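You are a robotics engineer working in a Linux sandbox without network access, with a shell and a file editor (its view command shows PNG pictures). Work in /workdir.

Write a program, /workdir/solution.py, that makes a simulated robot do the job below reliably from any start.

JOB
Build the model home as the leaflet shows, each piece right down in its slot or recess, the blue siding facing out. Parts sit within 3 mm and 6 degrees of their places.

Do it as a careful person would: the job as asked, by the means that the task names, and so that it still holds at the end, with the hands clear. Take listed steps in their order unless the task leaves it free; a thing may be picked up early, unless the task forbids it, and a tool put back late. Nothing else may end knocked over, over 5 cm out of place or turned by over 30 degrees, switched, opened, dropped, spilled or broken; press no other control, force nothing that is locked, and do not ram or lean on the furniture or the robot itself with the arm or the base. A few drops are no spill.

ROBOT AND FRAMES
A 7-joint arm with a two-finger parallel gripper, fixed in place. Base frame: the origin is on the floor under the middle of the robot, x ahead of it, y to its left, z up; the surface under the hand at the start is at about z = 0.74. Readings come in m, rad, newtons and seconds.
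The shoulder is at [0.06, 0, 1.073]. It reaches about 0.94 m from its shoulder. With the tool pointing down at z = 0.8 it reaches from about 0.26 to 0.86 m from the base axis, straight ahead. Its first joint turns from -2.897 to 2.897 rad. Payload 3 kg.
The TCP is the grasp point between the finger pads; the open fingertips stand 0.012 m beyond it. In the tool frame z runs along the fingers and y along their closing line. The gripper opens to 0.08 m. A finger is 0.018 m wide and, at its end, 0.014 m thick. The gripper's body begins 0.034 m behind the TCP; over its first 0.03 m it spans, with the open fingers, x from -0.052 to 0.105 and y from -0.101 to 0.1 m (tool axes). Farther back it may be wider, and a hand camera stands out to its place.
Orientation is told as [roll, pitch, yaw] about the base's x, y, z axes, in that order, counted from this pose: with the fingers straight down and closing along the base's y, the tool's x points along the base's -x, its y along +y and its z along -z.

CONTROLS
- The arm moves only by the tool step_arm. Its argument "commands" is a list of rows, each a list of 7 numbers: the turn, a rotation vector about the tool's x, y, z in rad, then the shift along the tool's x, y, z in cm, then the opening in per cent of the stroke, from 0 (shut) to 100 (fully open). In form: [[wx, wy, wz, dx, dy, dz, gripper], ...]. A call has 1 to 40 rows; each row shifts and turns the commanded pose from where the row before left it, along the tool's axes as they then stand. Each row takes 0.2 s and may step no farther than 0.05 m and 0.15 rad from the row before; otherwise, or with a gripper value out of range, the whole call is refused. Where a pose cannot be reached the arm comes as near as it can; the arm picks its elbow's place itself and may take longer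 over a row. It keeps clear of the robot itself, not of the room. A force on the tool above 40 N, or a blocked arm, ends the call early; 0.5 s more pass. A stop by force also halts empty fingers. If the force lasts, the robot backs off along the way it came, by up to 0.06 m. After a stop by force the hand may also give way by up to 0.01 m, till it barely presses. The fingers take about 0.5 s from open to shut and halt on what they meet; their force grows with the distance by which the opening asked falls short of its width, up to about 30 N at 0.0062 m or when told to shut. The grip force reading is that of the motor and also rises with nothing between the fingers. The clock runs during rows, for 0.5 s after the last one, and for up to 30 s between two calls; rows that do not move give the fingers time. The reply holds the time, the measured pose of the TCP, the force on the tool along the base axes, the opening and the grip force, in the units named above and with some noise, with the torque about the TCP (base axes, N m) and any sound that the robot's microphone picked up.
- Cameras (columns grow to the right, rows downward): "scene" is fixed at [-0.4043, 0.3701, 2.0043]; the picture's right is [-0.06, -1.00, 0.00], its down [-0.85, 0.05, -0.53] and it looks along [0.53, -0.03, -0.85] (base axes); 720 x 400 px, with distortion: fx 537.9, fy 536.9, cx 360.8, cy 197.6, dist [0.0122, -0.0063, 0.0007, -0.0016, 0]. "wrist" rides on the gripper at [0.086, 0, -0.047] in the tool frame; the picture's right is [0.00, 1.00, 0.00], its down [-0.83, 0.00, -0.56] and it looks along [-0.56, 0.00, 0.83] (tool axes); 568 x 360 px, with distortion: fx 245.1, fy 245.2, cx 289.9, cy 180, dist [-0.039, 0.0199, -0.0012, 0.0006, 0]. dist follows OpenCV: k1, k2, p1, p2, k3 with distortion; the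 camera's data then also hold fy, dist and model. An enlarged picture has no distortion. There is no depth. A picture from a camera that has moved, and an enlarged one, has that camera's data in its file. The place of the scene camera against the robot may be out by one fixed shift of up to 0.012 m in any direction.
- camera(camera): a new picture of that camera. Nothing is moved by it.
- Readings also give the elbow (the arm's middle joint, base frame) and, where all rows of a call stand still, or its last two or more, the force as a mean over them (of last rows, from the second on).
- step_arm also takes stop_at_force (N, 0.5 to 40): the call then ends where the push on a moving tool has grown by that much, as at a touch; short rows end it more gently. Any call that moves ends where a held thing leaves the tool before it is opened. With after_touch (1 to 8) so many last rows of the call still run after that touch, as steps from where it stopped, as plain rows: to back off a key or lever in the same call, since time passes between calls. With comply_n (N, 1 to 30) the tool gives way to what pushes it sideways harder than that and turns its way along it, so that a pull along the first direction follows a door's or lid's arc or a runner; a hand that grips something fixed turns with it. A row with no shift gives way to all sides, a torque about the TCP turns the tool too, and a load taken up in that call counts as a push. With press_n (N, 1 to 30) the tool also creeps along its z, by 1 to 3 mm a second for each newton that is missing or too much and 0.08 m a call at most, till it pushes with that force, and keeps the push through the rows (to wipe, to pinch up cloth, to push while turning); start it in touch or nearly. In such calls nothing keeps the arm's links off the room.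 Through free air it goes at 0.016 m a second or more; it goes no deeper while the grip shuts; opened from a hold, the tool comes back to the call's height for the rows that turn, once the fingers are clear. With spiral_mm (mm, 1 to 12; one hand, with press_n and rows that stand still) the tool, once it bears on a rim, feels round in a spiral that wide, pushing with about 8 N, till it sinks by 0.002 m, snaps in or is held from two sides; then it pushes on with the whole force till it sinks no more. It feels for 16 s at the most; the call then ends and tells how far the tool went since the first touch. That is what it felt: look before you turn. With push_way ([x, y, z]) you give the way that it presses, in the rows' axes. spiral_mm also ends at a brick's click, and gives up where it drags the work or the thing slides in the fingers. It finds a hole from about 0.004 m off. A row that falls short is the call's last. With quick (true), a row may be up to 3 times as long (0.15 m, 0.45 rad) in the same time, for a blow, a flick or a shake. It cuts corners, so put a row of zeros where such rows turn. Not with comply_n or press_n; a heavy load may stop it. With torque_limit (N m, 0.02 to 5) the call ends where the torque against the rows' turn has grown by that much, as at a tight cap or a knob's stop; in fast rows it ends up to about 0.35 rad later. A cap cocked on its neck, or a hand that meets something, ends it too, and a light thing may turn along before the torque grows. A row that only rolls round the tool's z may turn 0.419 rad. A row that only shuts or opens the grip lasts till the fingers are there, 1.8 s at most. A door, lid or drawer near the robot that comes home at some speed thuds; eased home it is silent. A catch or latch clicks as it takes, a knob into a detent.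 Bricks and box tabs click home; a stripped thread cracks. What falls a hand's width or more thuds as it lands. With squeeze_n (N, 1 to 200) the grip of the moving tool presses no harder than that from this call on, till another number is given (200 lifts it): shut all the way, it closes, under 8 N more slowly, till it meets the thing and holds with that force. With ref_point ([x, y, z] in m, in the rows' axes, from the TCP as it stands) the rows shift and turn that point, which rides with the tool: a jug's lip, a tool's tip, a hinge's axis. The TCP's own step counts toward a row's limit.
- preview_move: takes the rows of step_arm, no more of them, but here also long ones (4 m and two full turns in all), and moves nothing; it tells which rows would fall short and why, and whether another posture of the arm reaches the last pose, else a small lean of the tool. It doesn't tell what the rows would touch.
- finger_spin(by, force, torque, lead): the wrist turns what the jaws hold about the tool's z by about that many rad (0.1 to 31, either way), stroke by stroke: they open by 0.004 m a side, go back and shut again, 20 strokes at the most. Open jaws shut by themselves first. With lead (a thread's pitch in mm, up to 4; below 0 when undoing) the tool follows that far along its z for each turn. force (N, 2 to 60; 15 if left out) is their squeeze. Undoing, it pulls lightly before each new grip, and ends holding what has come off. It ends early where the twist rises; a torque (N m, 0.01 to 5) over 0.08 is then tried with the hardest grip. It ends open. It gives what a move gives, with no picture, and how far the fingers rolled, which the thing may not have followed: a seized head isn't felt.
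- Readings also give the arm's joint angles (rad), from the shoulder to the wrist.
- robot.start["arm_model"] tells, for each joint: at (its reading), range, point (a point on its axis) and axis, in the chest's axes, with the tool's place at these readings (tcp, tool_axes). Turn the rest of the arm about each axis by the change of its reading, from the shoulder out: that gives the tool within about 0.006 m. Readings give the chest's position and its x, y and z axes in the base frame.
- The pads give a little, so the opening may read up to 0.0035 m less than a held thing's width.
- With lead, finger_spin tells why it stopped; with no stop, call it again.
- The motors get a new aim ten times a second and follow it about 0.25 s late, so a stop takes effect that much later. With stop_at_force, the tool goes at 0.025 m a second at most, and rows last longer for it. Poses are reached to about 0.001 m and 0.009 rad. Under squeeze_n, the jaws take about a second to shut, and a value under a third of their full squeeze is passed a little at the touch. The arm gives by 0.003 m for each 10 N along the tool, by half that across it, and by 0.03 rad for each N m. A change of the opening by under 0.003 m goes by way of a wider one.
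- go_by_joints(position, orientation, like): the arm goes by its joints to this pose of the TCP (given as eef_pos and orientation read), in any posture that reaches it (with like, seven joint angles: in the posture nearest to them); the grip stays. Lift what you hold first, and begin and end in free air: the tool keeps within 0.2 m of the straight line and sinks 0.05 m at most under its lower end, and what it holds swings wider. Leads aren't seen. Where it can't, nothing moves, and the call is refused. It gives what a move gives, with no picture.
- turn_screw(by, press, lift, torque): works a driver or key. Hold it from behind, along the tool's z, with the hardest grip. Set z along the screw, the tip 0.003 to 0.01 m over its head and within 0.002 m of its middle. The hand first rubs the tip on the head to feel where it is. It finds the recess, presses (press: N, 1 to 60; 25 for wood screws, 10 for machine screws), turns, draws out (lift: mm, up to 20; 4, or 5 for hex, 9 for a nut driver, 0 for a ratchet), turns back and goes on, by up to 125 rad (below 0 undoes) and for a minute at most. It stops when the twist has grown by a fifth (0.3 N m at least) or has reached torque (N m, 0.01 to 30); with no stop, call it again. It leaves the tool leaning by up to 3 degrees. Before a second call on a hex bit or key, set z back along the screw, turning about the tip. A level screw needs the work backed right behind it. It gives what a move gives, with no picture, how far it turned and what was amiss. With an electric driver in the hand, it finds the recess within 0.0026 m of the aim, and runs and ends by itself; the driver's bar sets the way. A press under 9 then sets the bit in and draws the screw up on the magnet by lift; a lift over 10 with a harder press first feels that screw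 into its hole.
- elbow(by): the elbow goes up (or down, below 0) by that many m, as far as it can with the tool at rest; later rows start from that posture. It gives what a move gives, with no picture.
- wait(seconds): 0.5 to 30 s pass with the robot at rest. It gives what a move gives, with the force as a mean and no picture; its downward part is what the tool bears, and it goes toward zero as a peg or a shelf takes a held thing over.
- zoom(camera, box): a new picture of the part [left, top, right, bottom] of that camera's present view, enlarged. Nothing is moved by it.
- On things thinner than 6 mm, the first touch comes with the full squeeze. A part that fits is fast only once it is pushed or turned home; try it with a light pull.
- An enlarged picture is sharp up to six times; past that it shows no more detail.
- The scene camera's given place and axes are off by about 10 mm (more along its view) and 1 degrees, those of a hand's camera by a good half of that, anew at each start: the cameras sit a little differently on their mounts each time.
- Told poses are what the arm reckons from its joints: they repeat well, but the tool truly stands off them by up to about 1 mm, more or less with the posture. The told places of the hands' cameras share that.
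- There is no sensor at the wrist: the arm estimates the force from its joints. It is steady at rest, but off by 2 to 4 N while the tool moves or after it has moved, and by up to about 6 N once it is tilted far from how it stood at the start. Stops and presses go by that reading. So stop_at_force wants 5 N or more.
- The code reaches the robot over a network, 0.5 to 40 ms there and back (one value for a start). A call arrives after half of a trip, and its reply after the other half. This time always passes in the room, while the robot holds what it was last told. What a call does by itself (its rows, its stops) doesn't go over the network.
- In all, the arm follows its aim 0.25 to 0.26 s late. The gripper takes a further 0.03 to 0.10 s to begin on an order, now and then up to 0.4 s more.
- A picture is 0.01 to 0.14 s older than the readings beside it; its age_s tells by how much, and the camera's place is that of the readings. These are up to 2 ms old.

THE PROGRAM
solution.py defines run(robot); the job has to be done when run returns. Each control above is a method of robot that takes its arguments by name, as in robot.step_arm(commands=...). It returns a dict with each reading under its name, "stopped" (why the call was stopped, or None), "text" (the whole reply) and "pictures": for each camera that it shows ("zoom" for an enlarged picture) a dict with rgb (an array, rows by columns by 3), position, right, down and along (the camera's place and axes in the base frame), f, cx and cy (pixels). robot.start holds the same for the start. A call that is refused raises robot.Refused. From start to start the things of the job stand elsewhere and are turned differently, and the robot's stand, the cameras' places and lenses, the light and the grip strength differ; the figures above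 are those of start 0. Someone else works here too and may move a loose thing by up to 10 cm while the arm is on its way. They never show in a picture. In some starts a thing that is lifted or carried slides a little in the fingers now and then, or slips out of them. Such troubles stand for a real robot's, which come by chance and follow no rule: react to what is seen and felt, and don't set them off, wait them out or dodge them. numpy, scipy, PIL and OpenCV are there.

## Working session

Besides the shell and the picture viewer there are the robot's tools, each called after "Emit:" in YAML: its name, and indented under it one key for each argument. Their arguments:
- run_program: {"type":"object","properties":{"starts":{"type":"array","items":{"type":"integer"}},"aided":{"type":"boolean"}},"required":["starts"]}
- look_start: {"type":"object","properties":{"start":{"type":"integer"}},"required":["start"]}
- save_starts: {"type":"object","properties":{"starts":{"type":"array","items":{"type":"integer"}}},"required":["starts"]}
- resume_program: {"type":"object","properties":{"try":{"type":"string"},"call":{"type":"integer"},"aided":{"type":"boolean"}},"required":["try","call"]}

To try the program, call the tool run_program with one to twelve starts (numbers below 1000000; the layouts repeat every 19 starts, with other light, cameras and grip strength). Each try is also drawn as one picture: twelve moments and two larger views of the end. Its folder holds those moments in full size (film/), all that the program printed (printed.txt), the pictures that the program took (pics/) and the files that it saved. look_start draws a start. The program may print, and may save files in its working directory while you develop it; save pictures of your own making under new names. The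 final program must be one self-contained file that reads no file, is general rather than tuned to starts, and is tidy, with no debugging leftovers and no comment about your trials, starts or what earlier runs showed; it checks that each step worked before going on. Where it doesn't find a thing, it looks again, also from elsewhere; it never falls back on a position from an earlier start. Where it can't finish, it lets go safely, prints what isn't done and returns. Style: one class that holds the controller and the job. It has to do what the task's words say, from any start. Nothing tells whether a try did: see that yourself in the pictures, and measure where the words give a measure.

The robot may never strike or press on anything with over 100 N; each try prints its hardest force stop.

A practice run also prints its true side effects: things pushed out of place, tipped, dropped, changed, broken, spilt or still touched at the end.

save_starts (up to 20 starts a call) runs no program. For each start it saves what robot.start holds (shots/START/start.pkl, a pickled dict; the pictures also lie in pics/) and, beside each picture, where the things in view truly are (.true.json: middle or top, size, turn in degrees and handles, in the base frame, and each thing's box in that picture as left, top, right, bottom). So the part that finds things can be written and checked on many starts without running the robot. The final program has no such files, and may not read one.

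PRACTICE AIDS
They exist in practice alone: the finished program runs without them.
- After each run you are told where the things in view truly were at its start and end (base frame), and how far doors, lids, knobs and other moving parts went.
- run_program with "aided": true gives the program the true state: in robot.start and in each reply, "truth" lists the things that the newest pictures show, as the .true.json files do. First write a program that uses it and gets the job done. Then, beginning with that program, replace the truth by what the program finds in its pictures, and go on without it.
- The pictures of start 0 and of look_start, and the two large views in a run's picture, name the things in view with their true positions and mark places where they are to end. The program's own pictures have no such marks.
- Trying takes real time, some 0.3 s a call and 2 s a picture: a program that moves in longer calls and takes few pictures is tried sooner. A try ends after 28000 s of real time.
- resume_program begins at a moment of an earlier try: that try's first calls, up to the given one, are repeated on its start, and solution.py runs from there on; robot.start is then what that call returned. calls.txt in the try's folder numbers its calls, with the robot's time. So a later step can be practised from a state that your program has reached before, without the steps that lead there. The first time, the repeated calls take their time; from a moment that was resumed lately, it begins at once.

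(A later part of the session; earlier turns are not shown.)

Emit:
run_program:
  starts: [57,58,59,60,62,64,65,71,72,73,74,75]
  aided: true

```text
start 57: the program ran to its end; ended at 972 s after 602 calls; force stops 0; side effects: none; picture: runs/011_start57/film.png
truly, at the start (base frame, m): model plot middle [0.399, 0.366, 0.754], turned 143.0 degrees; model door wall middle [0.2, 0.527, 0.78], turned 44.0 degrees; model window wall middle [0.171, 0.557, 0.78], turned 44.0 degrees; model end wall middle [0.059, 0.566, 0.78], turned 44.0 degrees; model end wall middle [0.167, 0.67, 0.78], turned 44.0 degrees; model partition middle [0.088, 0.536, 0.78], turned 44.0 degrees; model partition middle [0.197, 0.64, 0.78], turned 44.0 degrees; model kitchen counter middle [0.534, 0.021, 0.756], turned 136.0 degrees; model sofa middle [0.728, 0.085, 0.752], turned 101.0 degrees; model bathtub middle [0.385, 0.14, 0.749], turned -25.0 degrees; model bed middle [0.558, 0.123, 0.753], turned 102.0 degrees; model porch middle [0.614, 0.188, 0.758], turned 54.0 degrees; model steps middle [0.628, -0.111, 0.748], turned 169.0 degrees; model tree middle [0.466, 0.126, 0.769], turned 95.0 degrees; model roof middle [0.771, 0.251, 0.763], turned -97.0 degrees; model leaflet middle [0.543, 0.576, 0.873], turned -43.0 degrees
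truly, at the end (base frame, m): model plot middle [0.399, 0.366, 0.754], turned 142.0 degrees; model door wall middle [0.418, 0.391, 0.791], turned 142.0 degrees; model window wall middle [0.349, 0.301, 0.791], turned -38.0 degrees; model end wall middle [0.492, 0.262, 0.791], turned 52.0 degrees; model kitchen counter middle [0.43, 0.259, 0.78], turned 143.0 degrees; model sofa middle [0.379, 0.304, 0.776], turned 142.0 degrees; model porch middle [0.469, 0.383, 0.768], turned 142.0 degrees; model steps middle [0.484, 0.402, 0.758], turned 142.0 degrees; model tree middle [0.557, 0.406, 0.751], turned 84.0 degrees; model tree middle [0.402, 0.496, 0.759], turned 157.0 degrees; model roof middle [0.325, 0.391, 0.84], turned -38.0 degrees; model leaflet middle [0.543, 0.576, 0.873], turned -43.0 degrees; wall holder middle [0.157, 0.573, 0.748], turned -46.0 degrees
kitchen counter: it does not go into its place
not in place: []

start 58: the program did not end by itself; ended at 160 s after 114 calls; force stops 0; side effects: mh bed is still touched; picture: runs/011_start58/film.png
truly, at the start (base frame, m): model plot middle [0.407, 0.48, 0.754], turned -43.0 degrees; model door wall middle [0.247, 0.675, 0.78], turned 48.0 degrees; model window wall middle [0.216, 0.703, 0.78], turned 48.0 degrees; model end wall middle [0.103, 0.704, 0.78], turned 48.0 degrees; model end wall middle [0.204, 0.815, 0.78], turned 48.0 degrees; model partition middle [0.134, 0.676, 0.78], turned 48.0 degrees; model partition middle [0.235, 0.787, 0.78], turned 48.0 degrees; model kitchen counter middle [0.493, 0.214, 0.756], turned 8.0 degrees; model sofa middle [0.572, 0.338, 0.752], turned -39.0 degrees; model bathtub middle [0.541, 0.188, 0.749], turned 137.0 degrees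; model bed middle [0.718, 0.166, 0.753], turned -140.0 degrees; model porch middle [0.59, 0.15, 0.758], turned -114.0 degrees; model steps middle [0.691, 0.359, 0.748], turned 51.0 degrees; model tree middle [0.479, 0.664, 0.769], turned -65.0 degrees; model tree middle [0.513, 0.573, 0.769], turned -151.0 degrees; model roof middle [0.816, 0.295, 0.763], turned 27.0 degrees
truly, at the end (base frame, m): model plot middle [0.407, 0.48, 0.754], turned -43.0 degrees; model door wall middle [0.247, 0.675, 0.78], turned 48.0 degrees; model window wall middle [0.216, 0.703, 0.78], turned 48.0 degrees; model end wall middle [0.103, 0.704, 0.78], turned 48.0 degrees; model end wall middle [0.204, 0.815, 0.78], turned 48.0 degrees; model partition middle [0.134, 0.676, 0.78], turned 48.0 degrees; model partition middle [0.235, 0.787, 0.78], turned 48.0 degrees; model kitchen counter middle [0.387, 0.588, 0.782], turned -43.0 degrees; model sofa middle [0.432, 0.54, 0.776], turned -43.0 degrees; model bathtub middle [0.541, 0.188, 0.749], turned 137.0 degrees; model bed middle [0.518, 0.445, 0.836], turned -43.0 degrees; model porch middle [0.59, 0.15, 0.758], turned -114.0 degrees; model steps middle [0.691, 0.359, 0.748], turned 51.0 degrees; model tree middle [0.479, 0.664, 0.769], turned -65.0 degrees; model tree middle [0.513, 0.573, 0.769], turned -151.0 degrees; model roof middle [0.816, 0.295, 0.763], turned 27.0 degrees

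start 59: the program did not end by itself; ended at 428 s after 278 calls; force stops 0; side effects: mh end0 is still touched; picture: runs/011_start59/film.png
truly, at the start (base frame, m): model plot middle [0.476, 0.431, 0.754], turned -45.0 degrees; model door wall middle [0.278, 0.59, 0.78], turned 51.0 degrees; model window wall middle [0.245, 0.617, 0.78], turned 51.0 degrees; model end wall middle [0.132, 0.612, 0.78], turned 51.0 degrees; model end wall middle [0.227, 0.728, 0.78], turned 51.0 degrees; model partition middle [0.165, 0.585, 0.78], turned 51.0 degrees; model partition middle [0.26, 0.702, 0.78], turned 51.0 degrees; model kitchen counter middle [0.6, 0.219, 0.756], turned -14.0 degrees; model sofa middle [0.492, 0.17, 0.752], turned -31.0 degrees; model bathtub middle [0.67, 0.19, 0.749], turned 77.0 degrees; model bed middle [0.717, -0.052, 0.753], turned -135.0 degrees; model porch middle [0.728, 0.06, 0.758], turned 172.0 degrees; model steps middle [0.612, 0.063, 0.748], turned -135.0 degrees; model tree middle [0.581, 0.118, 0.769], turned -62.0 degrees; model tree middle [0.598, 0.501, 0.769], turned -18.0 degrees; model roof middle [0.845, 0.246, 0.763], turned 81.0 degrees
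truly, at the end (base frame, m): model plot middle [0.476, 0.431, 0.754], turned -45.0 degrees; model door wall middle [0.277, 0.59, 0.78], turned 51.0 degrees; model window wall middle [0.534, 0.49, 0.791], turned 135.0 degrees; model end wall middle [0.394, 0.543, 0.809], turned -135.0 degrees; model end wall middle [0.227, 0.728, 0.78], turned 51.0 degrees; model partition middle [0.503, 0.44, 0.791], turned 45.0 degrees; model partition middle [0.547, 0.396, 0.791], turned 45.0 degrees; model kitchen counter middle [0.459, 0.541, 0.78], turned -45.0 degrees; model sofa middle [0.504, 0.49, 0.776], turned -45.0 degrees; model bathtub middle [0.545, 0.438, 0.773], turned 135.0 degrees; model bed middle [0.587, 0.393, 0.777], turned -45.0 degrees; model porch middle [0.728, 0.06, 0.758], turned 172.0 degrees; model steps middle [0.612, 0.063, 0.748], turned -135.0 degrees; model tree middle [0.581, 0.118, 0.769], turned -62.0 degrees; model tree middle [0.737, -0.129, 0.769], turned -67.0 degrees; model roof middle [0.845, 0.246, 0.763], turned 81.0 degrees

start 60: the program ran to its end; ended at 1111 s after 670 calls; force stops 0; side effects: none; picture: runs/011_start60/film.png
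truly, at the start (base frame, m): model plot middle [0.451, 0.337, 0.754], turned -44.0 degrees; model door wall middle [0.3, 0.512, 0.78], turned 38.0 degrees; model window wall middle [0.274, 0.545, 0.78], turned 38.0 degrees; model end wall middle [0.163, 0.566, 0.78], turned 38.0 degrees; model end wall middle [0.282, 0.658, 0.78], turned 38.0 degrees; model partition middle [0.189, 0.533, 0.78], turned 38.0 degrees; model partition middle [0.308, 0.624, 0.78], turned 38.0 degrees; model kitchen counter middle [0.706, 0.009, 0.756], turned 143.0 degrees; model sofa middle [0.597, -0.031, 0.752], turned -90.0 degrees; model bathtub middle [0.26, 0.29, 0.749], turned -98.0 degrees; model bed middle [0.674, -0.165, 0.753], turned 39.0 degrees; model porch middle [0.589, 0.416, 0.758], turned -15.0 degrees; model steps middle [0.451, 0.127, 0.748], turned -107.0 degrees; model tree middle [0.772, -0.019, 0.769], turned -122.0 degrees; model tree middle [0.511, 0.008, 0.769], turned -20.0 degrees; model roof middle [0.755, 0.187, 0.763], turned -89.0 degrees
truly, at the end (base frame, m): model plot middle [0.451, 0.336, 0.754], turned -44.0 degrees; model door wall middle [0.429, 0.313, 0.791], turned -44.0 degrees; model window wall middle [0.508, 0.396, 0.791], turned 136.0 degrees; model end wall middle [0.37, 0.45, 0.791], turned -134.0 degrees; model end wall middle [0.567, 0.259, 0.791], turned 46.0 degrees; model partition middle [0.478, 0.346, 0.791], turned 46.0 degrees; model kitchen counter middle [0.432, 0.446, 0.78], turned -44.0 degrees; model sofa middle [0.478, 0.395, 0.776], turned -44.0 degrees; model bathtub middle [0.519, 0.344, 0.773], turned -44.0 degrees; model bed middle [0.562, 0.299, 0.779], turned -44.0 degrees; model porch middle [0.379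, 0.327, 0.768], turned -44.0 degrees; model steps middle [0.362, 0.31, 0.758], turned -44.0 degrees; model tree middle [0.454, 0.232, 0.779], turned -173.0 degrees; model tree middle [0.311, 0.371, 0.779], turned 24.0 degrees; model roof middle [0.522, 0.303, 0.84], turned -44.0 degrees; wall holder middle [0.261, 0.562, 0.748], turned -52.0 degrees
sofa: it has moved
roof: it does not go into its place
roof: it does not go into its place
not in place: []

start 62: the program did not end by itself; ended at 279 s after 191 calls; force stops 0; side effects: mh inner0 is still touched; picture: runs/011_start62/film.png
truly, at the start (base frame, m): model plot middle [0.41, 0.528, 0.754], turned -141.0 degrees; model door wall middle [0.223, 0.646, 0.78], turned 32.0 degrees; model window wall middle [0.201, 0.682, 0.78], turned 32.0 degrees; model end wall middle [0.092, 0.713, 0.78], turned 32.0 degrees; model end wall middle [0.219, 0.793, 0.78], turned 32.0 degrees; model partition middle [0.115, 0.677, 0.78], turned 32.0 degrees; model partition middle [0.242, 0.757, 0.78], turned 32.0 degrees; model kitchen counter middle [0.555, 0.383, 0.756], turned 29.0 degrees; model sofa middle [0.464, 0.265, 0.752], turned 43.0 degrees; model bathtub middle [0.591, 0.156, 0.749], turned 64.0 degrees; model bed middle [0.522, 0.308, 0.753], turned -145.0 degrees; model porch middle [0.723, 0.498, 0.758], turned -78.0 degrees; model steps middle [0.458, 0.344, 0.748], turned 161.0 degrees; model tree middle [0.644, 0.251, 0.769], turned 57.0 degrees; model tree middle [0.644, 0.484, 0.769], turned -163.0 degrees; model roof middle [0.775, 0.329, 0.763], turned -24.0 degrees
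truly, at the end (base frame, m): model plot middle [0.41, 0.528, 0.754], turned -141.0 degrees; model door wall middle [0.223, 0.646, 0.78], turned 32.0 degrees; model window wall middle [0.201, 0.682, 0.78], turned 32.0 degrees; model end wall middle [0.092, 0.713, 0.78], turned 32.0 degrees; model end wall middle [0.219, 0.793, 0.78], turned 32.0 degrees; model partition middle [0.416, 0.5, 0.867], turned -51.0 degrees; model partition middle [0.242, 0.757, 0.78], turned 32.0 degrees; model kitchen counter middle [0.555, 0.383, 0.756], turned 29.0 degrees; model sofa middle [0.465, 0.494, 0.776], turned -141.0 degrees; model bathtub middle [0.409, 0.459, 0.773], turned 38.0 degrees; model bed middle [0.359, 0.422, 0.777], turned -142.0 degrees; model porch middle [0.723, 0.498, 0.758], turned -78.0 degrees; model tree middle [0.644, 0.251, 0.769], turned 57.0 degrees; model tree middle [0.644, 0.484, 0.769], turned -163.0 degrees; model roof middle [0.775, 0.329, 0.763], turned -24.0 degrees; model leaflet middle [0.597, 0.78, 0.873], turned -52.0 degrees
kitchen counter: the hand met something
kitchen counter: the hand met something
kitchen counter: the hand met something
kitchen counter: the hand met something

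start 64: the program did not end by itself; ended at 373 s after 247 calls; force stops 0; side effects: mh end0 is still touched; picture: runs/011_start64/film.png
truly, at the start (base frame, m): model plot middle [0.518, 0.442, 0.754], turned -41.0 degrees; model door wall middle [0.319, 0.626, 0.78], turned 52.0 degrees; model window wall middle [0.286, 0.652, 0.78], turned 52.0 degrees; model end wall middle [0.173, 0.644, 0.78], turned 52.0 degrees; model end wall middle [0.265, 0.762, 0.78], turned 52.0 degrees; model partition middle [0.207, 0.618, 0.78], turned 52.0 degrees; model partition middle [0.299, 0.737, 0.78], turned 52.0 degrees; model kitchen counter middle [0.693, 0.102, 0.756], turned -81.0 degrees; model sofa middle [0.433, 0.319, 0.752], turned -74.0 degrees; model bathtub middle [0.618, 0.575, 0.749], turned -17.0 degrees; model bed middle [0.673, 0.262, 0.753], turned -167.0 degrees; model porch middle [0.741, 0.489, 0.758], turned 149.0 degrees; model steps middle [0.596, 0.241, 0.748], turned -62.0 degrees; model tree middle [0.36, 0.367, 0.769], turned -98.0 degrees; model tree middle [0.715, 0.32, 0.769], turned -13.0 degrees; model roof middle [0.89, 0.268, 0.763], turned -6.0 degrees
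truly, at the end (base frame, m): model plot middle [0.518, 0.442, 0.754], turned -41.0 degrees; model door wall middle [0.319, 0.626, 0.78], turned 52.0 degrees; model window wall middle [0.572, 0.503, 0.791], turned 139.0 degrees; model end wall middle [0.306, 0.61, 0.874], turned -39.0 degrees; model end wall middle [0.265, 0.762, 0.78], turned 52.0 degrees; model partition middle [0.545, 0.452, 0.791], turned 49.0 degrees; model partition middle [0.591, 0.41, 0.791], turned 49.0 degrees; model kitchen counter middle [0.494, 0.55, 0.78], turned -41.0 degrees; model sofa middle [0.542, 0.502, 0.776], turned -41.0 degrees; model bathtub middle [0.586, 0.452, 0.773], turned -41.0 degrees; model bed middle [0.631, 0.41, 0.777], turned -41.0 degrees; model porch middle [0.741, 0.489, 0.758], turned 149.0 degrees; model steps middle [0.596, 0.241, 0.748], turned -62.0 degrees; model tree middle [0.36, 0.367, 0.769], turned -98.0 degrees; model tree middle [0.715, 0.32, 0.769], turned -13.0 degrees; model roof middle [0.89, 0.268, 0.763], turned -6.0 degrees

start 65: the program ran to its end; ended at 984 s after 593 calls; force stops 0; side effects: none; picture: runs/011_start65/film.png
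truly, at the start (base frame, m): model plot middle [0.333, 0.351, 0.754], turned 133.0 degrees; model door wall middle [0.215, 0.546, 0.78], turned 51.0 degrees; model window wall middle [0.182, 0.573, 0.78], turned 51.0 degrees; model end wall middle [0.07, 0.567, 0.78], turned 51.0 degrees; model end wall middle [0.164, 0.684, 0.78], turned 51.0 degrees; model partition middle [0.102, 0.541, 0.78], turned 51.0 degrees; model partition middle [0.196, 0.657, 0.78], turned 51.0 degrees; model kitchen counter middle [0.419, 0.074, 0.756], turned -13.0 degrees; model sofa middle [0.586, 0.172, 0.752], turned 139.0 degrees; model bathtub middle [0.238, 0.25, 0.749], turned 151.0 degrees; model bed middle [0.502, 0.159, 0.753], turned -74.0 degrees; model porch middle [0.563, -0.076, 0.758], turned -39.0 degrees; model steps middle [0.602, 0.32, 0.748], turned 38.0 degrees; model tree middle [0.638, 0.027, 0.769], turned -138.0 degrees; model tree middle [0.564, 0.009, 0.769], turned -31.0 degrees; model roof middle [0.683, 0.248, 0.763], turned 60.0 degrees
truly, at the end (base frame, m): model plot middle [0.333, 0.351, 0.754], turned 133.0 degrees; model door wall middle [0.356, 0.373, 0.791], turned 133.0 degrees; model window wall middle [0.274, 0.295, 0.791], turned -47.0 degrees; model end wall middle [0.409, 0.234, 0.791], turned 43.0 degrees; model end wall middle [0.221, 0.434, 0.791], turned -137.0 degrees; model partition middle [0.306, 0.344, 0.791], turned 43.0 degrees; model partition middle [0.263, 0.389, 0.791], turned 43.0 degrees; model kitchen counter middle [0.347, 0.241, 0.78], turned 133.0 degrees; model sofa middle [0.303, 0.294, 0.776], turned 133.0 degrees; model bathtub middle [0.264, 0.347, 0.773], turned -47.0 degrees; model bed middle [0.223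, 0.394, 0.777], turned 133.0 degrees; model porch middle [0.405, 0.357, 0.768], turned -47.0 degrees; model steps middle [0.424, 0.374, 0.758], turned 133.0 degrees; model tree middle [0.471, 0.309, 0.779], turned -96.0 degrees; model tree middle [0.334, 0.455, 0.779], turned 29.0 degrees; model roof middle [0.684, 0.249, 0.763], turned 60.0 degrees
roof: the plot is not where it was
roof: the plot is not where it was
roof: the plot is not where it was
roof: the plot is not where it was
not in place: ['roof']

start 71: the program ran to its end; ended at 857 s after 502 calls; force stops 0; side effects: none; picture: runs/011_start71/film.png
truly, at the start (base frame, m): model plot middle [0.474, 0.342, 0.754], turned 133.0 degrees; model door wall middle [0.338, 0.527, 0.78], turned 36.0 degrees; model window wall middle [0.314, 0.561, 0.78], turned 36.0 degrees; model end wall middle [0.204, 0.585, 0.78], turned 36.0 degrees; model end wall middle [0.326, 0.673, 0.78], turned 36.0 degrees; model partition middle [0.228, 0.551, 0.78], turned 36.0 degrees; model partition middle [0.35, 0.639, 0.78], turned 36.0 degrees; model kitchen counter middle [0.823, 0.079, 0.756], turned -159.0 degrees; model sofa middle [0.599, 0.032, 0.752], turned 28.0 degrees; model bathtub middle [0.422, 0.174, 0.749], turned 125.0 degrees; model bed middle [0.708, 0.249, 0.753], turned -42.0 degrees; model porch middle [0.695, 0.057, 0.758], turned -124.0 degrees; model steps middle [0.77, -0.075, 0.748], turned -52.0 degrees; model tree middle [0.472, 0.12, 0.769], turned 32.0 degrees; model tree middle [0.668, 0.33, 0.769], turned -46.0 degrees; model roof middle [0.913, 0.224, 0.763], turned -133.0 degrees
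truly, at the end (base frame, m): model plot middle [0.474, 0.342, 0.754], turned 133.0 degrees; model door wall middle [0.497, 0.364, 0.791], turned 133.0 degrees; model window wall middle [0.414, 0.286, 0.791], turned -47.0 degrees; model end wall middle [0.549, 0.225, 0.791], turned 43.0 degrees; model partition middle [0.446, 0.334, 0.791], turned 43.0 degrees; model kitchen counter middle [0.488, 0.231, 0.78], turned 133.0 degrees; model sofa middle [0.445, 0.284, 0.776], turned 133.0 degrees; model porch middle [0.546, 0.348, 0.768], turned -47.0 degrees; model steps middle [0.564, 0.365, 0.758], turned 133.0 degrees; model tree middle [0.612, 0.301, 0.779], turned 127.0 degrees; model tree middle [0.475, 0.446, 0.779], turned 31.0 degrees; model roof middle [0.404, 0.381, 0.84], turned -47.0 degrees; wall holder middle [0.301, 0.578, 0.748], turned -54.0 degrees; model leaflet middle [0.735, 0.556, 0.873], turned -50.0 degrees
not in place: []

start 72: the program did not end by itself; ended at 127 s after 88 calls; force stops 0; side effects: none; picture: runs/011_start72/film.png
truly, at the start (base frame, m): model plot middle [0.63, -0.042, 0.754], turned -93.0 degrees; model door wall middle [0.608, 0.187, 0.78], turned -10.0 degrees; model window wall middle [0.615, 0.228, 0.78], turned -10.0 degrees; model end wall middle [0.555, 0.324, 0.78], turned -10.0 degrees; model end wall middle [0.703, 0.298, 0.78], turned -10.0 degrees; model partition middle [0.548, 0.282, 0.78], turned -10.0 degrees; model partition middle [0.696, 0.257, 0.78], turned -10.0 degrees; model kitchen counter middle [0.611, -0.393, 0.756], turned -156.0 degrees; model sofa middle [0.478, -0.179, 0.752], turned -165.0 degrees; model bathtub middle [0.518, -0.433, 0.749],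 turned -173.0 degrees; model bed middle [0.528, -0.362, 0.753], turned 49.0 degrees; model porch middle [0.529, -0.279, 0.758], turned -174.0 degrees; model steps middle [0.698, -0.267, 0.748], turned -177.0 degrees; model tree middle [0.773, -0.028, 0.769], turned -31.0 degrees; model tree middle [0.77, -0.147, 0.769], turned 19.0 degrees; model roof middle [0.81, -0.388, 0.763], turned 159.0 degrees
truly, at the end (base frame, m): model plot middle [0.63, -0.042, 0.754], turned -93.0 degrees; model door wall middle [0.608, 0.187, 0.78], turned -10.0 degrees; model window wall middle [0.615, 0.228, 0.78], turned -10.0 degrees; model end wall middle [0.555, 0.324, 0.78], turned -10.0 degrees; model end wall middle [0.703, 0.298, 0.78], turned -10.0 degrees; model partition middle [0.548, 0.282, 0.78], turned -10.0 degrees; model partition middle [0.696, 0.257, 0.78], turned -10.0 degrees; model kitchen counter middle [0.611, -0.393, 0.756], turned -156.0 degrees; model sofa middle [0.692, -0.023, 0.776], turned -93.0 degrees; model bathtub middle [0.518, -0.433, 0.749], turned -173.0 degrees; model bed middle [0.528, -0.362, 0.753], turned 49.0 degrees; model porch middle [0.529, -0.279, 0.758], turned -174.0 degrees; model steps middle [0.698, -0.267, 0.748], turned -177.0 degrees; model tree middle [0.773, -0.028, 0.769], turned -31.0 degrees; model tree middle [0.77, -0.147, 0.769], turned 19.0 degrees; model roof middle [0.81, -0.388, 0.763], turned 159.0 degrees

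start 73: the program did not end by itself; ended at 135 s after 88 calls; force stops 0; side effects: mh kitchen is still touched; picture: runs/011_start73/film.png
truly, at the start (base frame, m): model plot middle [0.353, 0.449, 0.754], turned -132.0 degrees; model door wall middle [0.176, 0.599, 0.78], turned 48.0 degrees; model window wall middle [0.145, 0.628, 0.78], turned 48.0 degrees; model end wall middle [0.032, 0.629, 0.78], turned 48.0 degrees; model end wall middle [0.133, 0.74, 0.78], turned 48.0 degrees; model partition middle [0.063, 0.601, 0.78], turned 48.0 degrees; model partition middle [0.164, 0.711, 0.78], turned 48.0 degrees; model kitchen counter middle [0.547, 0.129, 0.756], turned -82.0 degrees; model sofa middle [0.614, 0.224, 0.752], turned 54.0 degrees; model bathtub middle [0.608, 0.392, 0.749], turned 98.0 degrees; model bed middle [0.518, 0.066, 0.753], turned -131.0 degrees; model porch middle [0.468, 0.33, 0.758], turned 164.0 degrees; model steps middle [0.359, 0.184, 0.748], turned 131.0 degrees; model tree middle [0.403, 0.276, 0.769], turned 154.0 degrees; model tree middle [0.479, 0.166, 0.769], turned -121.0 degrees; model roof middle [0.775, 0.255, 0.763], turned 49.0 degrees
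truly, at the end (base frame, m): model plot middle [0.353, 0.449, 0.754], turned -132.0 degrees; model door wall middle [0.176, 0.599, 0.78], turned 48.0 degrees; model window wall middle [0.145, 0.628, 0.78], turned 48.0 degrees; model end wall middle [0.032, 0.629, 0.78], turned 48.0 degrees; model end wall middle [0.133, 0.74, 0.78], turned 48.0 degrees; model partition middle [0.063, 0.601, 0.78], turned 48.0 degrees; model partition middle [0.164, 0.711, 0.78], turned 48.0 degrees; model kitchen counter middle [0.462, 0.471, 0.78], turned -133.0 degrees; model sofa middle [0.413, 0.425, 0.776], turned -132.0 degrees; model bathtub middle [0.608, 0.392, 0.749], turned 98.0 degrees; model porch middle [0.468, 0.33, 0.758], turned 164.0 degrees; model roof middle [0.775, 0.255, 0.763], turned 49.0 degrees; model leaflet middle [0.632, 0.599, 0.873], turned -39.0 degrees; wall holder middle [0.129, 0.642, 0.748], turned -42.0 degrees

start 74: the program did not end by itself; ended at 586 s after 356 calls; force stops 0; side effects: none; picture: runs/011_start74/film.png
truly, at the start (base frame, m): model plot middle [0.353, 0.37, 0.754], turned -42.0 degrees; model door wall middle [0.143, 0.504, 0.78], turned 35.0 degrees; model window wall middle [0.119, 0.538, 0.78], turned 35.0 degrees; model end wall middle [0.009, 0.563, 0.78], turned 35.0 degrees; model end wall middle [0.132, 0.65, 0.78], turned 35.0 degrees; model partition middle [0.034, 0.529, 0.78], turned 35.0 degrees; model partition middle [0.156, 0.615, 0.78], turned 35.0 degrees; model kitchen counter middle [0.558, 0.076, 0.756], turned 176.0 degrees; model sofa middle [0.28, 0.215, 0.752], turned -93.0 degrees; model bathtub middle [0.588, 0.306, 0.749], turned 137.0 degrees; model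 bed middle [0.429, 0.133, 0.753], turned -104.0 degrees; model porch middle [0.628, 0.117, 0.758], turned 109.0 degrees; model steps middle [0.546, 0.234, 0.748], turned -7.0 degrees; model tree middle [0.23, 0.255, 0.769], turned -2.0 degrees; model tree middle [0.494, 0.013, 0.769], turned -39.0 degrees; model roof middle [0.723, 0.353, 0.763], turned 72.0 degrees
truly, at the end (base frame, m): model plot middle [0.352, 0.369, 0.754], turned -42.0 degrees; model door wall middle [0.143, 0.504, 0.78], turned 35.0 degrees; model window wall middle [0.119, 0.538, 0.78], turned 35.0 degrees; model end wall middle [0.009, 0.563, 0.78], turned 35.0 degrees; model end wall middle [0.132, 0.65, 0.78], turned 35.0 degrees; model partition middle [0.034, 0.529, 0.78], turned 35.0 degrees; model partition middle [0.156, 0.615, 0.78], turned 35.0 degrees; model kitchen counter middle [0.329, 0.478, 0.78], turned -41.0 degrees; model sofa middle [0.375, 0.428, 0.778], turned -41.0 degrees; model bathtub middle [0.588, 0.306, 0.749], turned 137.0 degrees; model bed middle [0.466, 0.337, 0.777], turned -42.0 degrees; model porch middle [0.628, 0.117, 0.758], turned 109.0 degrees; model steps middle [0.546, 0.234, 0.748], turned -7.0 degrees; model tree middle [0.23, 0.255, 0.769], turned -2.0 degrees; model tree middle [0.494, 0.013, 0.769], turned -39.0 degrees
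sofa: it does not go into its place
kitchen counter: it has moved
bathtub: it was not found

start 75: the program did not end by itself; ended at 229 s after 161 calls; force stops 0; side effects: none; picture: runs/011_start75/film.png
truly, at the start (base frame, m): model plot middle [0.677, -0.064, 0.754], turned -90.0 degrees; model door wall middle [0.649, 0.141, 0.78], turned -1.0 degrees; model window wall middle [0.65, 0.183, 0.78], turned -1.0 degrees; model end wall middle [0.577, 0.268, 0.78], turned -1.0 degrees; model end wall middle [0.727, 0.265, 0.78], turned -1.0 degrees; model partition middle [0.576, 0.226, 0.78], turned -1.0 degrees; model partition middle [0.726, 0.223, 0.78], turned -1.0 degrees; model kitchen counter middle [0.526, -0.225, 0.756], turned 51.0 degrees; model sofa middle [0.528, -0.071, 0.752], turned -108.0 degrees; model bathtub middle [0.604, -0.342, 0.749], turned -5.0 degrees; model bed middle [0.579, -0.499, 0.753], turned -168.0 degrees; model porch middle [0.495, -0.359, 0.758], turned -171.0 degrees; model steps middle [0.555, -0.442, 0.748], turned -21.0 degrees; model tree middle [0.733, -0.409, 0.769], turned -179.0 degrees; model tree middle [0.649, -0.273, 0.769], turned 2.0 degrees; model roof middle [0.836, -0.41, 0.763], turned -2.0 degrees
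truly, at the end (base frame, m): model plot middle [0.677, -0.064, 0.754], turned -90.0 degrees; model door wall middle [0.649, 0.141, 0.78], turned -1.0 degrees; model window wall middle [0.65, 0.183, 0.78], turned -1.0 degrees; model end wall middle [0.577, 0.268, 0.78], turned -1.0 degrees; model end wall middle [0.727, 0.265, 0.78], turned -1.0 degrees; model partition middle [0.576, 0.226, 0.78], turned -1.0 degrees; model partition middle [0.726, 0.223, 0.78], turned -1.0 degrees; model kitchen counter middle [0.743, 0.026, 0.78], turned -91.0 degrees; model sofa middle [0.739, -0.041, 0.778], turned -90.0 degrees; model bathtub middle [0.73, -0.108, 0.773], turned 90.0 degrees; model bed middle [0.728, -0.17, 0.777], turned -90.0 degrees; model porch middle [0.495, -0.359, 0.758], turned -171.0 degrees; model steps middle [0.555, -0.442, 0.748], turned -21.0 degrees; model tree middle [0.733, -0.409, 0.769], turned -179.0 degrees; model tree middle [0.649, -0.273, 0.769], turned 2.0 degrees; model roof middle [0.836, -0.41, 0.763], turned -2.0 degrees
```

```bash
cd /workdir; for s in 58 59 62 64 72 73 74 75; do echo "== $s: $(ls runs/011_start$s | tr '\n' ' ')"; tail -c 300 runs/011_start$s/printed.txt; tail -1 runs/011_start$s/notes.txt | cut -c1-200; done; for s in 57 60 65 71; do tail -1 runs/011_start$s/notes.txt; done; dmesg 2>/dev/null | tail -5; cat /sys/fs/cgroup/memory.events 2>/dev/null; free -m; du -sh runs; df -h /workdir | tail -1
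```

```text
== 58: calls.txt film film.png notes.txt pics printed.txt solution.py 
#113 t160 held bed 0.54 vs truth [1.7 0.9 0.8] yaw 0.7 tilt 0 slid [ 0.3  0.4 -0.8] [ 1.4 16.   2. ]
== 59: calls.txt film film.png notes.txt pics printed.txt solution.py 
#277 t428 held end wall 0.98 vs truth [0.6 1.1 2.3] yaw -0.1 tilt 0 slid [ 0.   0.  -0.3] [-0.4 -1.9  0. ]
== 62: calls.txt film film.png notes.txt pics printed.txt solution.py 
kitchen counter: the hand met something
kitchen counter: the hand met something
kitchen counter: the hand met something
kitchen counter: the hand met something
#188 t274 grasp partition 5.4
== 64: calls.txt film film.png notes.txt pics printed.txt solution.py 
#244 t361 grasp end wall 5.6
== 72: calls.txt film film.png notes.txt pics printed.txt solution.py 
#82 t116 examine kitchen counter 0.24/0.30 0.19/0.30 vs truth [-189.7 1182.9   -0.1] yaw 55.7 tilt 0
== 73: calls.txt film film.png notes.txt pics printed.txt solution.py 
#87 t133 down kitchen counter (array([-1.8,  1.6,  8. ]), False) off [-0.8 -0.6 -0.5] [-4.2  4.5  0.6]
== 74: calls.txt film film.png notes.txt pics printed.txt solution.py 
sofa: it does not go into its place
kitchen counter: it has moved
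bathtub: it was not found
#352 t556 examine partition 0.25/0.46 vs truth [-45.1 -70.7  -7. ] yaw 76.0 tilt 0
== 75: calls.txt film film.png notes.txt pics printed.txt solution.py 
#155 t213 inspect bathtub 0.98 miss 0.6 turn 0.006 vs truth [0.3 0.  1.6] yaw 180.0 tilt 0 off [-0.5  0.3  0.6]
real 1981s sim 972s calls 602 pics 146 mount [2.3 0.9 4. ] [4.8 4.7 9.4] bias [ 0.6 -0.4 -0.9] leaflet (array([477.4, 510.4]), np.float64(-222.0), np.float64(224.0))
real 2118s sim 1111s calls 670 pics 162 mount [0.8 1.8 5.5] [ 2.   1.2 -1.1] bias [ 0.8 -0.3 -0.7] leaflet (array([631.5, 475.1]), np.float64(-327.0), np.float64(124.0))
real 1921s sim 984s calls 593 pics 156 mount [ 1.1 -5.1 13.2] [-0.6 -2.2  1.8] bias [ 1.  -0.  -0.4] leaflet (array([553.1, 456. ]), np.float64(-372.0), np.float64(79.0))
real 1783s sim 857s calls 502 pics 137 mount [ 3.7 -0.3  0.3] [-10.   10.2  -3.8] bias [-0.9  0.3 -0.4] leaflet (array([625. , 530.1]), np.float64(-169.0), np.float64(274.0))
               total        used        free      shared  buff/cache   available
Mem:            3984         342        3604          13         258        3642
Swap:              0           0           0
938M	runs
/dev/vda        252G  2.3G   79G   3% /
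```

```bash
cd /workdir; ls runs/011_start57/pics | head -8; ls runs/011_start57/pics | wc -l; du -sh runs/011_start57/*; short(){ sed -e 's/(array(//; s/ vs truth//' "$1" | cut -c1-170; }; short runs/011_start57/notes.txt | sed -n '1,45p'; echo ...; short runs/011_start57/notes.txt | tail -52
```

```text
000_scene.json
000_scene.png
000_wrist.json
000_wrist.png
006_zoom.json
006_zoom.png
007_zoom.json
007_zoom.png
296
16K	runs/011_start57/calls.txt
3.2M	runs/011_start57/film
1.6M	runs/011_start57/film.png
15M	runs/011_start57/log.pkl
28K	runs/011_start57/notes.txt
44M	runs/011_start57/pics
4.0K	runs/011_start57/printed.txt
76K	runs/011_start57/solution.py
#18 t12 guess plot 0.89 [ 6.2 -4.2  0. ] yaw -0.3 tilt 0
#36 t40 calibrate plot 7 [ 1.   0.2 -2.3] yaw -0.7 tilt 0
#41 t71 examine sofa 0.88/0.89 0.67/0.50 [ 1.   0.9 -0.2] yaw -0.7 tilt 0
#45 t79 pick sofa 0.86 merit 24.6 tilt 0.00 final True [-0.2  0.7 -0.5] yaw -0.8 tilt 0
#48 t83 grasp sofa 19.2
#54 t90 held sofa 0.75 [-0.6  0.6 -0.9] yaw -0.4 tilt 0 slid [-0.8  0.3  0.8] [-1.5 -2.3 -0.8]
#55 t90 plot plot 0.98 [ 0.3 -0.1 -1.7] yaw -0.8 tilt 0 moved [-0.7 -0.2  0.6] [ 2.  -2.2 -1.8]
#58 t92 held sofa 0.78 [-0.6  0.4 -1.4] yaw 0.2 tilt 0 slid [-0.  0.  0.] [-2.2  9.8 -1.7]
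#59 t92 plot plot 0.88 [ 0.2 -0.2 -1.7] yaw -0.7 tilt 0 moved [-0.  -0.1 -0. ] [ 1.9 -1.8  1. ]
#61 t95 entry sofa (0, 0) off [ 0.1 -0.4  6.6] [-0.9  4.6 -2.5]
#62 t96 down sofa [-1.1, -1. , -0.6]), True) off [ 0.8 -0.4  0.8] [-0.9  4.6 -2.5]
#66 t100 inspect sofa 0.98 miss 0.6 turn 0.007 [-0.2  0.3 -2.2] yaw 0.2 tilt 0 off [-0.4 -0.5 -0.3]
#69 t104 around kitchen counter [0.54, 0.49, 0.38, 0.38] [110.9 722.3   0. ] yaw 71.0 tilt 0
#74 t111 examine kitchen counter 0.76/0.98 0.54/0.66 [ 0.8  0.4 -0.4] yaw -0.4 tilt 0
#78 t121 pick kitchen counter 0.92 merit 24.5 tilt 0.00 final True [-0.2 -0.5 -0.4] yaw -0.7 tilt 0
#81 t126 grasp kitchen counter 16.1
#87 t132 held kitchen counter 0.84 [-0.3 -1.2  0.1] yaw 0.3 tilt 0 slid [ 0.2  0.5 -0.1] [-3.1  4.2 -2.8]
#88 t132 plot plot 0.93 [ 0.3  0.2 -1.8] yaw -0.7 tilt 0 moved [ 0.1  0.4 -0.1] [ 0.  -0.6  0.6]
#91 t136 held kitchen counter 0.85 [ 0.6 -1.5 -1.3] yaw 0.3 tilt 0 slid [ 0.4 -0.   0.2] [-0.8 18.5  1.7]
#92 t136 plot plot 0.96 [ 0.   0.1 -2.1] yaw -0.7 tilt 0 moved [-0.3 -0.  -0.3] [ 1.1 -0.6  0.6]
#94 t138 entry kitchen counter (0, 0) off [0.4 0.1 6.7] [ 0.7  2.4 -2.4]
#95 t140 down kitchen counter [-0.7,  1.4, -0.2]), True) off [-0.6  0.   3.3] [ 1.6 -6.6 -0.4]
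#96 t142 down kitchen counter [0.8, 1.8, 0.7]), True) off [0.2 0.  3.7] [-0.4  2.4  1.6]
#98 t143 entry kitchen counter (1.8, 0) off [1.1 0.1 5.8] [0.7 4.4 0.6]
#99 t145 down kitchen counter [0.7, 0.6, 1.7]), True) off [0.9 0.1 3.4] [0.7 2.4 0.6]
#100 t146 down kitchen counter [ 0.9, -0.7,  1.3]), True) off [1.3 0.  3.3] [ 0.6 -4.6  2.6]
#102 t149 entry kitchen counter (-1.8, 0) off [-1.7 -0.4  6.1] [-3.3  6.4 -5.5]
#103 t150 down kitchen counter [-1.2,  1.1,  1.7]), True) off [-1.7 -0.3  2.8] [-1.3  6.4 -7.4]
#104 t152 down kitchen counter [0.1, 1.4, 1.1]), True) off [-2.  -0.2  2.4] [-1.3  9.4  1.6]
#106 t154 entry kitchen counter (0, 1.2) off [0.2 0.8 6.4] [-1.3  0.4  0.5]
#107 t156 down kitchen counter [-0.9,  0.1,  0.9]), True) off [0.2 0.1 3.2] [-3.4 -4.7  4.5]
#108 t158 down kitchen counter [-1.8, -0.7,  0.2]), True) off [0.2 0.1 3.2] [ 1.6 -4.6 -0.4]
#110 t160 entry kitchen counter (0, -1.2) off [-0.1 -0.2  6.5] [-0.3  4.4 -9.4]
#111 t162 down kitchen counter [-0.3,  0.1, -0.6]), True) off [0.3 0.2 3.3] [ 0.7  2.4 -7.4]
#112 t163 down kitchen counter [-1.2, -1.1, -0.8]), True) off [-0.   0.2  3.1] [ 5.7 -2.7 -3.3]
#114 t165 entry kitchen counter (3.6, 0) off [ 2.9 -0.4  6.8] [-5.4  4.3  4.5]
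#115 t167 down kitchen counter [ 0.1,  0.2, -0.7]), True) off [3.3 0.  3.5] [-3.3  4.4  1.5]
#116 t168 down kitchen counter [-0.3,  0.6, -0.8]), True) off [3.3 0.2 3.2] [-1.4 -2.6  1.5]
#118 t171 entry kitchen counter (-3.6, 0) off [-3.7 -0.9  6.6] [-3.3  6.4  0.5]
#119 t172 down kitchen counter [-0.8,  0.7, -1.7]), True) off [-3.4 -0.5  5.5] [-5.3 14.4 -4.5]
#120 t174 down kitchen counter [-1.8, -0.7, -2.3]), True) off [-3.3 -0.4  5.8] [0.7 0.4 0.6]
#122 t176 entry kitchen counter (5.4, 0) off [ 4.9 -0.2  6.2] [0.7 0.4 0.6]
#123 t178 down kitchen counter [-2.3,  1.2, -2.3]), True) off [4.9 0.  3.1] [ 0.6 -7.7  3.6]
#124 t179 down kitchen counter [-1.8,  1.6,  0.4]), True) off [4.7 0.1 3.2] [0.6 0.4 2.6]
#127 t183 entry kitchen counter (-5.4, 0) off [-5.9  0.1  6.7] [-1.3  2.4 -5.5]
...
#503 t821 held tree 1.0 [-1.1 -0.4  0.2] yaw 118.2 tilt 1 slid [ 0.5  0.4 -0.3] [  6.1 -29.6   3.6]
#504 t821 plot plot 0.84 [ 0.   0.2 -2.5] yaw 0.0 tilt 0 moved [0.1 0.7 0.2] [-0.4 -0.2 -1.9]
#507 t828 held tree 0.99 [-0.6 -0.1 -0.6] yaw 118.1 tilt 2 slid [-0.4  0.1  0.4] [4.2 3.8 3.3]
#508 t828 plot plot 0.69 [-0.1  1.1 -3. ] yaw -0.0 tilt 0 moved [-0.2  0.8 -0.6] [-0.2  0.3 -0.8]
#511 t832 entry tree (0, 0) off [-0.6 -0.3  7.9] [0.3 1.2 2.7]
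#512 t835 down tree [-2. , -0.1,  0.5]), True) off [-0.2 -0.6  2.7] [0.3 1.2 2.7]
#513 t837 down tree [-1.2, -0.3,  0.5]), True) off [-0.2 -0.4  2.7] [ 1.1  3.  -5.6]
#515 t839 entry tree (1.8, 0) off [-0.8 -1.7  8.4] [2.2 0.5 2.7]
#516 t841 down tree [-1.1, -0.2, -0.4]), True) off [-1.1 -2.   8.1] [1.1 3.  2.4]
#518 t843 entry tree (-1.8, 0) off [0.9 1.7 8.1] [-1.8 -3.9 -4.5]
#519 t845 down tree [ 1.1, -0.9,  0.4]), True) off [0.2 0.9 7.8] [-3.6 -3.1 -4.5]
#523 t849 entry tree (0, 1.2) off [ 0.5 -0.5  8.3] [4.7 6.5 3.3]
#524 t852 down tree [ 1.8, -0.6,  1.3]), True) off [-0.5 -1.6  7.1] [3.6 9.  4. ]
#525 t854 down tree [ 0.3, -0.8,  0.6]), True) off [-0.6 -1.7  6.9] [ 4.6 11.5  4.1]
#528 t857 entry tree (0, -1.2) off [-0.4  0.7  8.7] [ 0.3 -6.8 -3.3]
#529 t859 down tree [0.3, 0. , 0.7]), True) off [-0.7 -1.5  6.4] [-4.  -4.  -2.9]
#530 t861 down tree [ 0.4,  0.4, -0.9]), True) off [-0.9 -0.9  6.7] [-4.  -4.  -2.9]
#534 t866 entry tree (3.6, 0) off [-0.9 -3.   7.6] [-0.9 -4.3 -4.5]
#535 t868 down tree [2.3, 0.5, 7.5]), False) off [-1.8 -7.5  2.5] [-5.4  5.7  0.4]
#536 t869 down tree [2.3, 0.4, 7.4]), False) off [-1.8 -7.5  2.5] [-5.4  5.7  0.4]
#538 t872 entry tree (-3.6, 0) off [1.3 2.8 9.2] [ 1.4  3.8 -1.2]
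#539 t874 down tree [-0.7,  1.1,  0.7]), True) off [0.7 0.9 7.1] [-5.4  5.7  0.4]
#540 t876 down tree [-0.4,  0.2,  1. ]), True) off [0.6 2.1 7.5] [ 2.6  1.3 -0.9]
#543 t880 entry tree (5.4, 0) off [-2.3 -4.8  8.7] [ 4.4  0.6 -0.9]
#544 t883 down tree [1.3, 0. , 9. ]), False) off [-2.3 -8.3  1.8] [-0.4  4.6  0.8]
#548 t888 inspect tree 0.59 miss 1.8 turn 0.034 [-17.1 -60.   25.9] yaw 58.0 tilt 89 off [1.9 1.7 0.7]
#554 t896 examine tree 0.87/0.97 [ 0.3  0.6 -0.4] yaw -75.5 tilt 0
#557 t902 pick tree 0.97 merit 19.4 tilt 0.50 final True [ 0.2  1.1 -0.4] yaw -45.4 tilt 0
#560 t908 grasp tree 19.8
#565 t916 held tree 0.98 [-1.2 -0.1 -0.8] yaw -45.2 tilt 0 slid [ 0.2  0.5 -0.2] [  0.8 -19.2   0.4]
#566 t916 plot plot 0.83 [ 0.7 -1.6 -3.7] yaw 0.1 tilt 0 moved [ 0.8 -2.7 -0.7] [-0.1  0.4  2. ]
#569 t924 held tree 0.96 [-0.5  0.3 -0.5] yaw -45.1 tilt 1 slid [-0.1  0.   0.2] [-0.4  6.2 -1. ]
#570 t924 plot plot 0.52 [-1.5  0.8 -2.9] yaw 0.1 tilt 0 moved [-2.2  2.4  0.8] [0.4 0.1 0.3]
#573 t928 entry tree (0, 0) off [-0.3  0.   9.4] [-4.2  8.2  3.8]
#574 t930 down tree [-0.1, -0.5,  2.3]), True) off [ 0.  -1.2  9.4] [-6.2  5.5  6.3]
#577 t933 entry tree (1.8, 0) off [ 0.4 -1.5  9.3] [8.8 2.  3.4]
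#578 t935 down tree [-0.8,  0.7,  1.3]), True) off [ 1.4 -4.4  9. ] [6.8 0.3 4.4]
#581 t939 entry tree (-1.8, 0) off [0.4 1.6 9.3] [-2.2  5.5  6.3]
#582 t940 down tree [-1.9,  1. ,  1.9]), True) off [0.3 1.9 9.2] [0.8 7.3 5.3]
#585 t944 entry tree (0, 1.2) off [ 1.5 -0.4  8.4] [-6.2 -4.1  5.9]
#586 t946 down tree [0.3, 1.9, 0.9]), True) off [ 2.8 -5.   5.3] [-11.2  -8.5   4.5]
#587 t948 down tree [0.4, 2.2, 1.4]), True) off [ 2.7 -5.6  4.8] [-7.2 -8.5  1.5]
#589 t951 entry tree (0, -1.2) off [-1.6  0.8  8.9] [2.8 6.4 1.8]
#590 t953 down tree [-0.2, -0.1,  2.9]), True) off [-0.6  0.3  7.7] [2.8 6.4 1.8]
#591 t955 down tree [0. , 0.4, 1.4]), True) off [-0.8 -2.5  6. ] [-2.2  6.4  0.8]
#592 t957 down tree [0.4, 1.1, 0.6]), True) off [-0.9 -3.7  5.5] [-4.2  6.4 -0.2]
#595 t960 entry tree (3.6, 0) off [-0.1 -3.4  8.6] [7.8 0.2 1.4]
#596 t963 down tree [ 2.3, -0.6, -0.4]), True) off [ 0.5 -7.2  2.5] [ 4.8 -0.6  0.9]
#597 t965 down tree [2.1, 4.9, 9.6]), False) off [ 1.  -7.9  1.6] [-1.2 -4.1 -3. ]
#601 t970 inspect tree 0.68 miss 1.0 turn 0.037 [-18.4 -29.1  16.5] yaw -15.0 tilt 126 off [1.5 1.5 0.7]
#602 >>> not in place: []
real 1981s sim 972s calls 602 pics 146 mount [2.3 0.9 4. ] [4.8 4.7 9.4] bias [ 0.6 -0.4 -0.9] leaflet [477.4, 510.4]), np.float64(-222.0), np.float64(224.0))
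```

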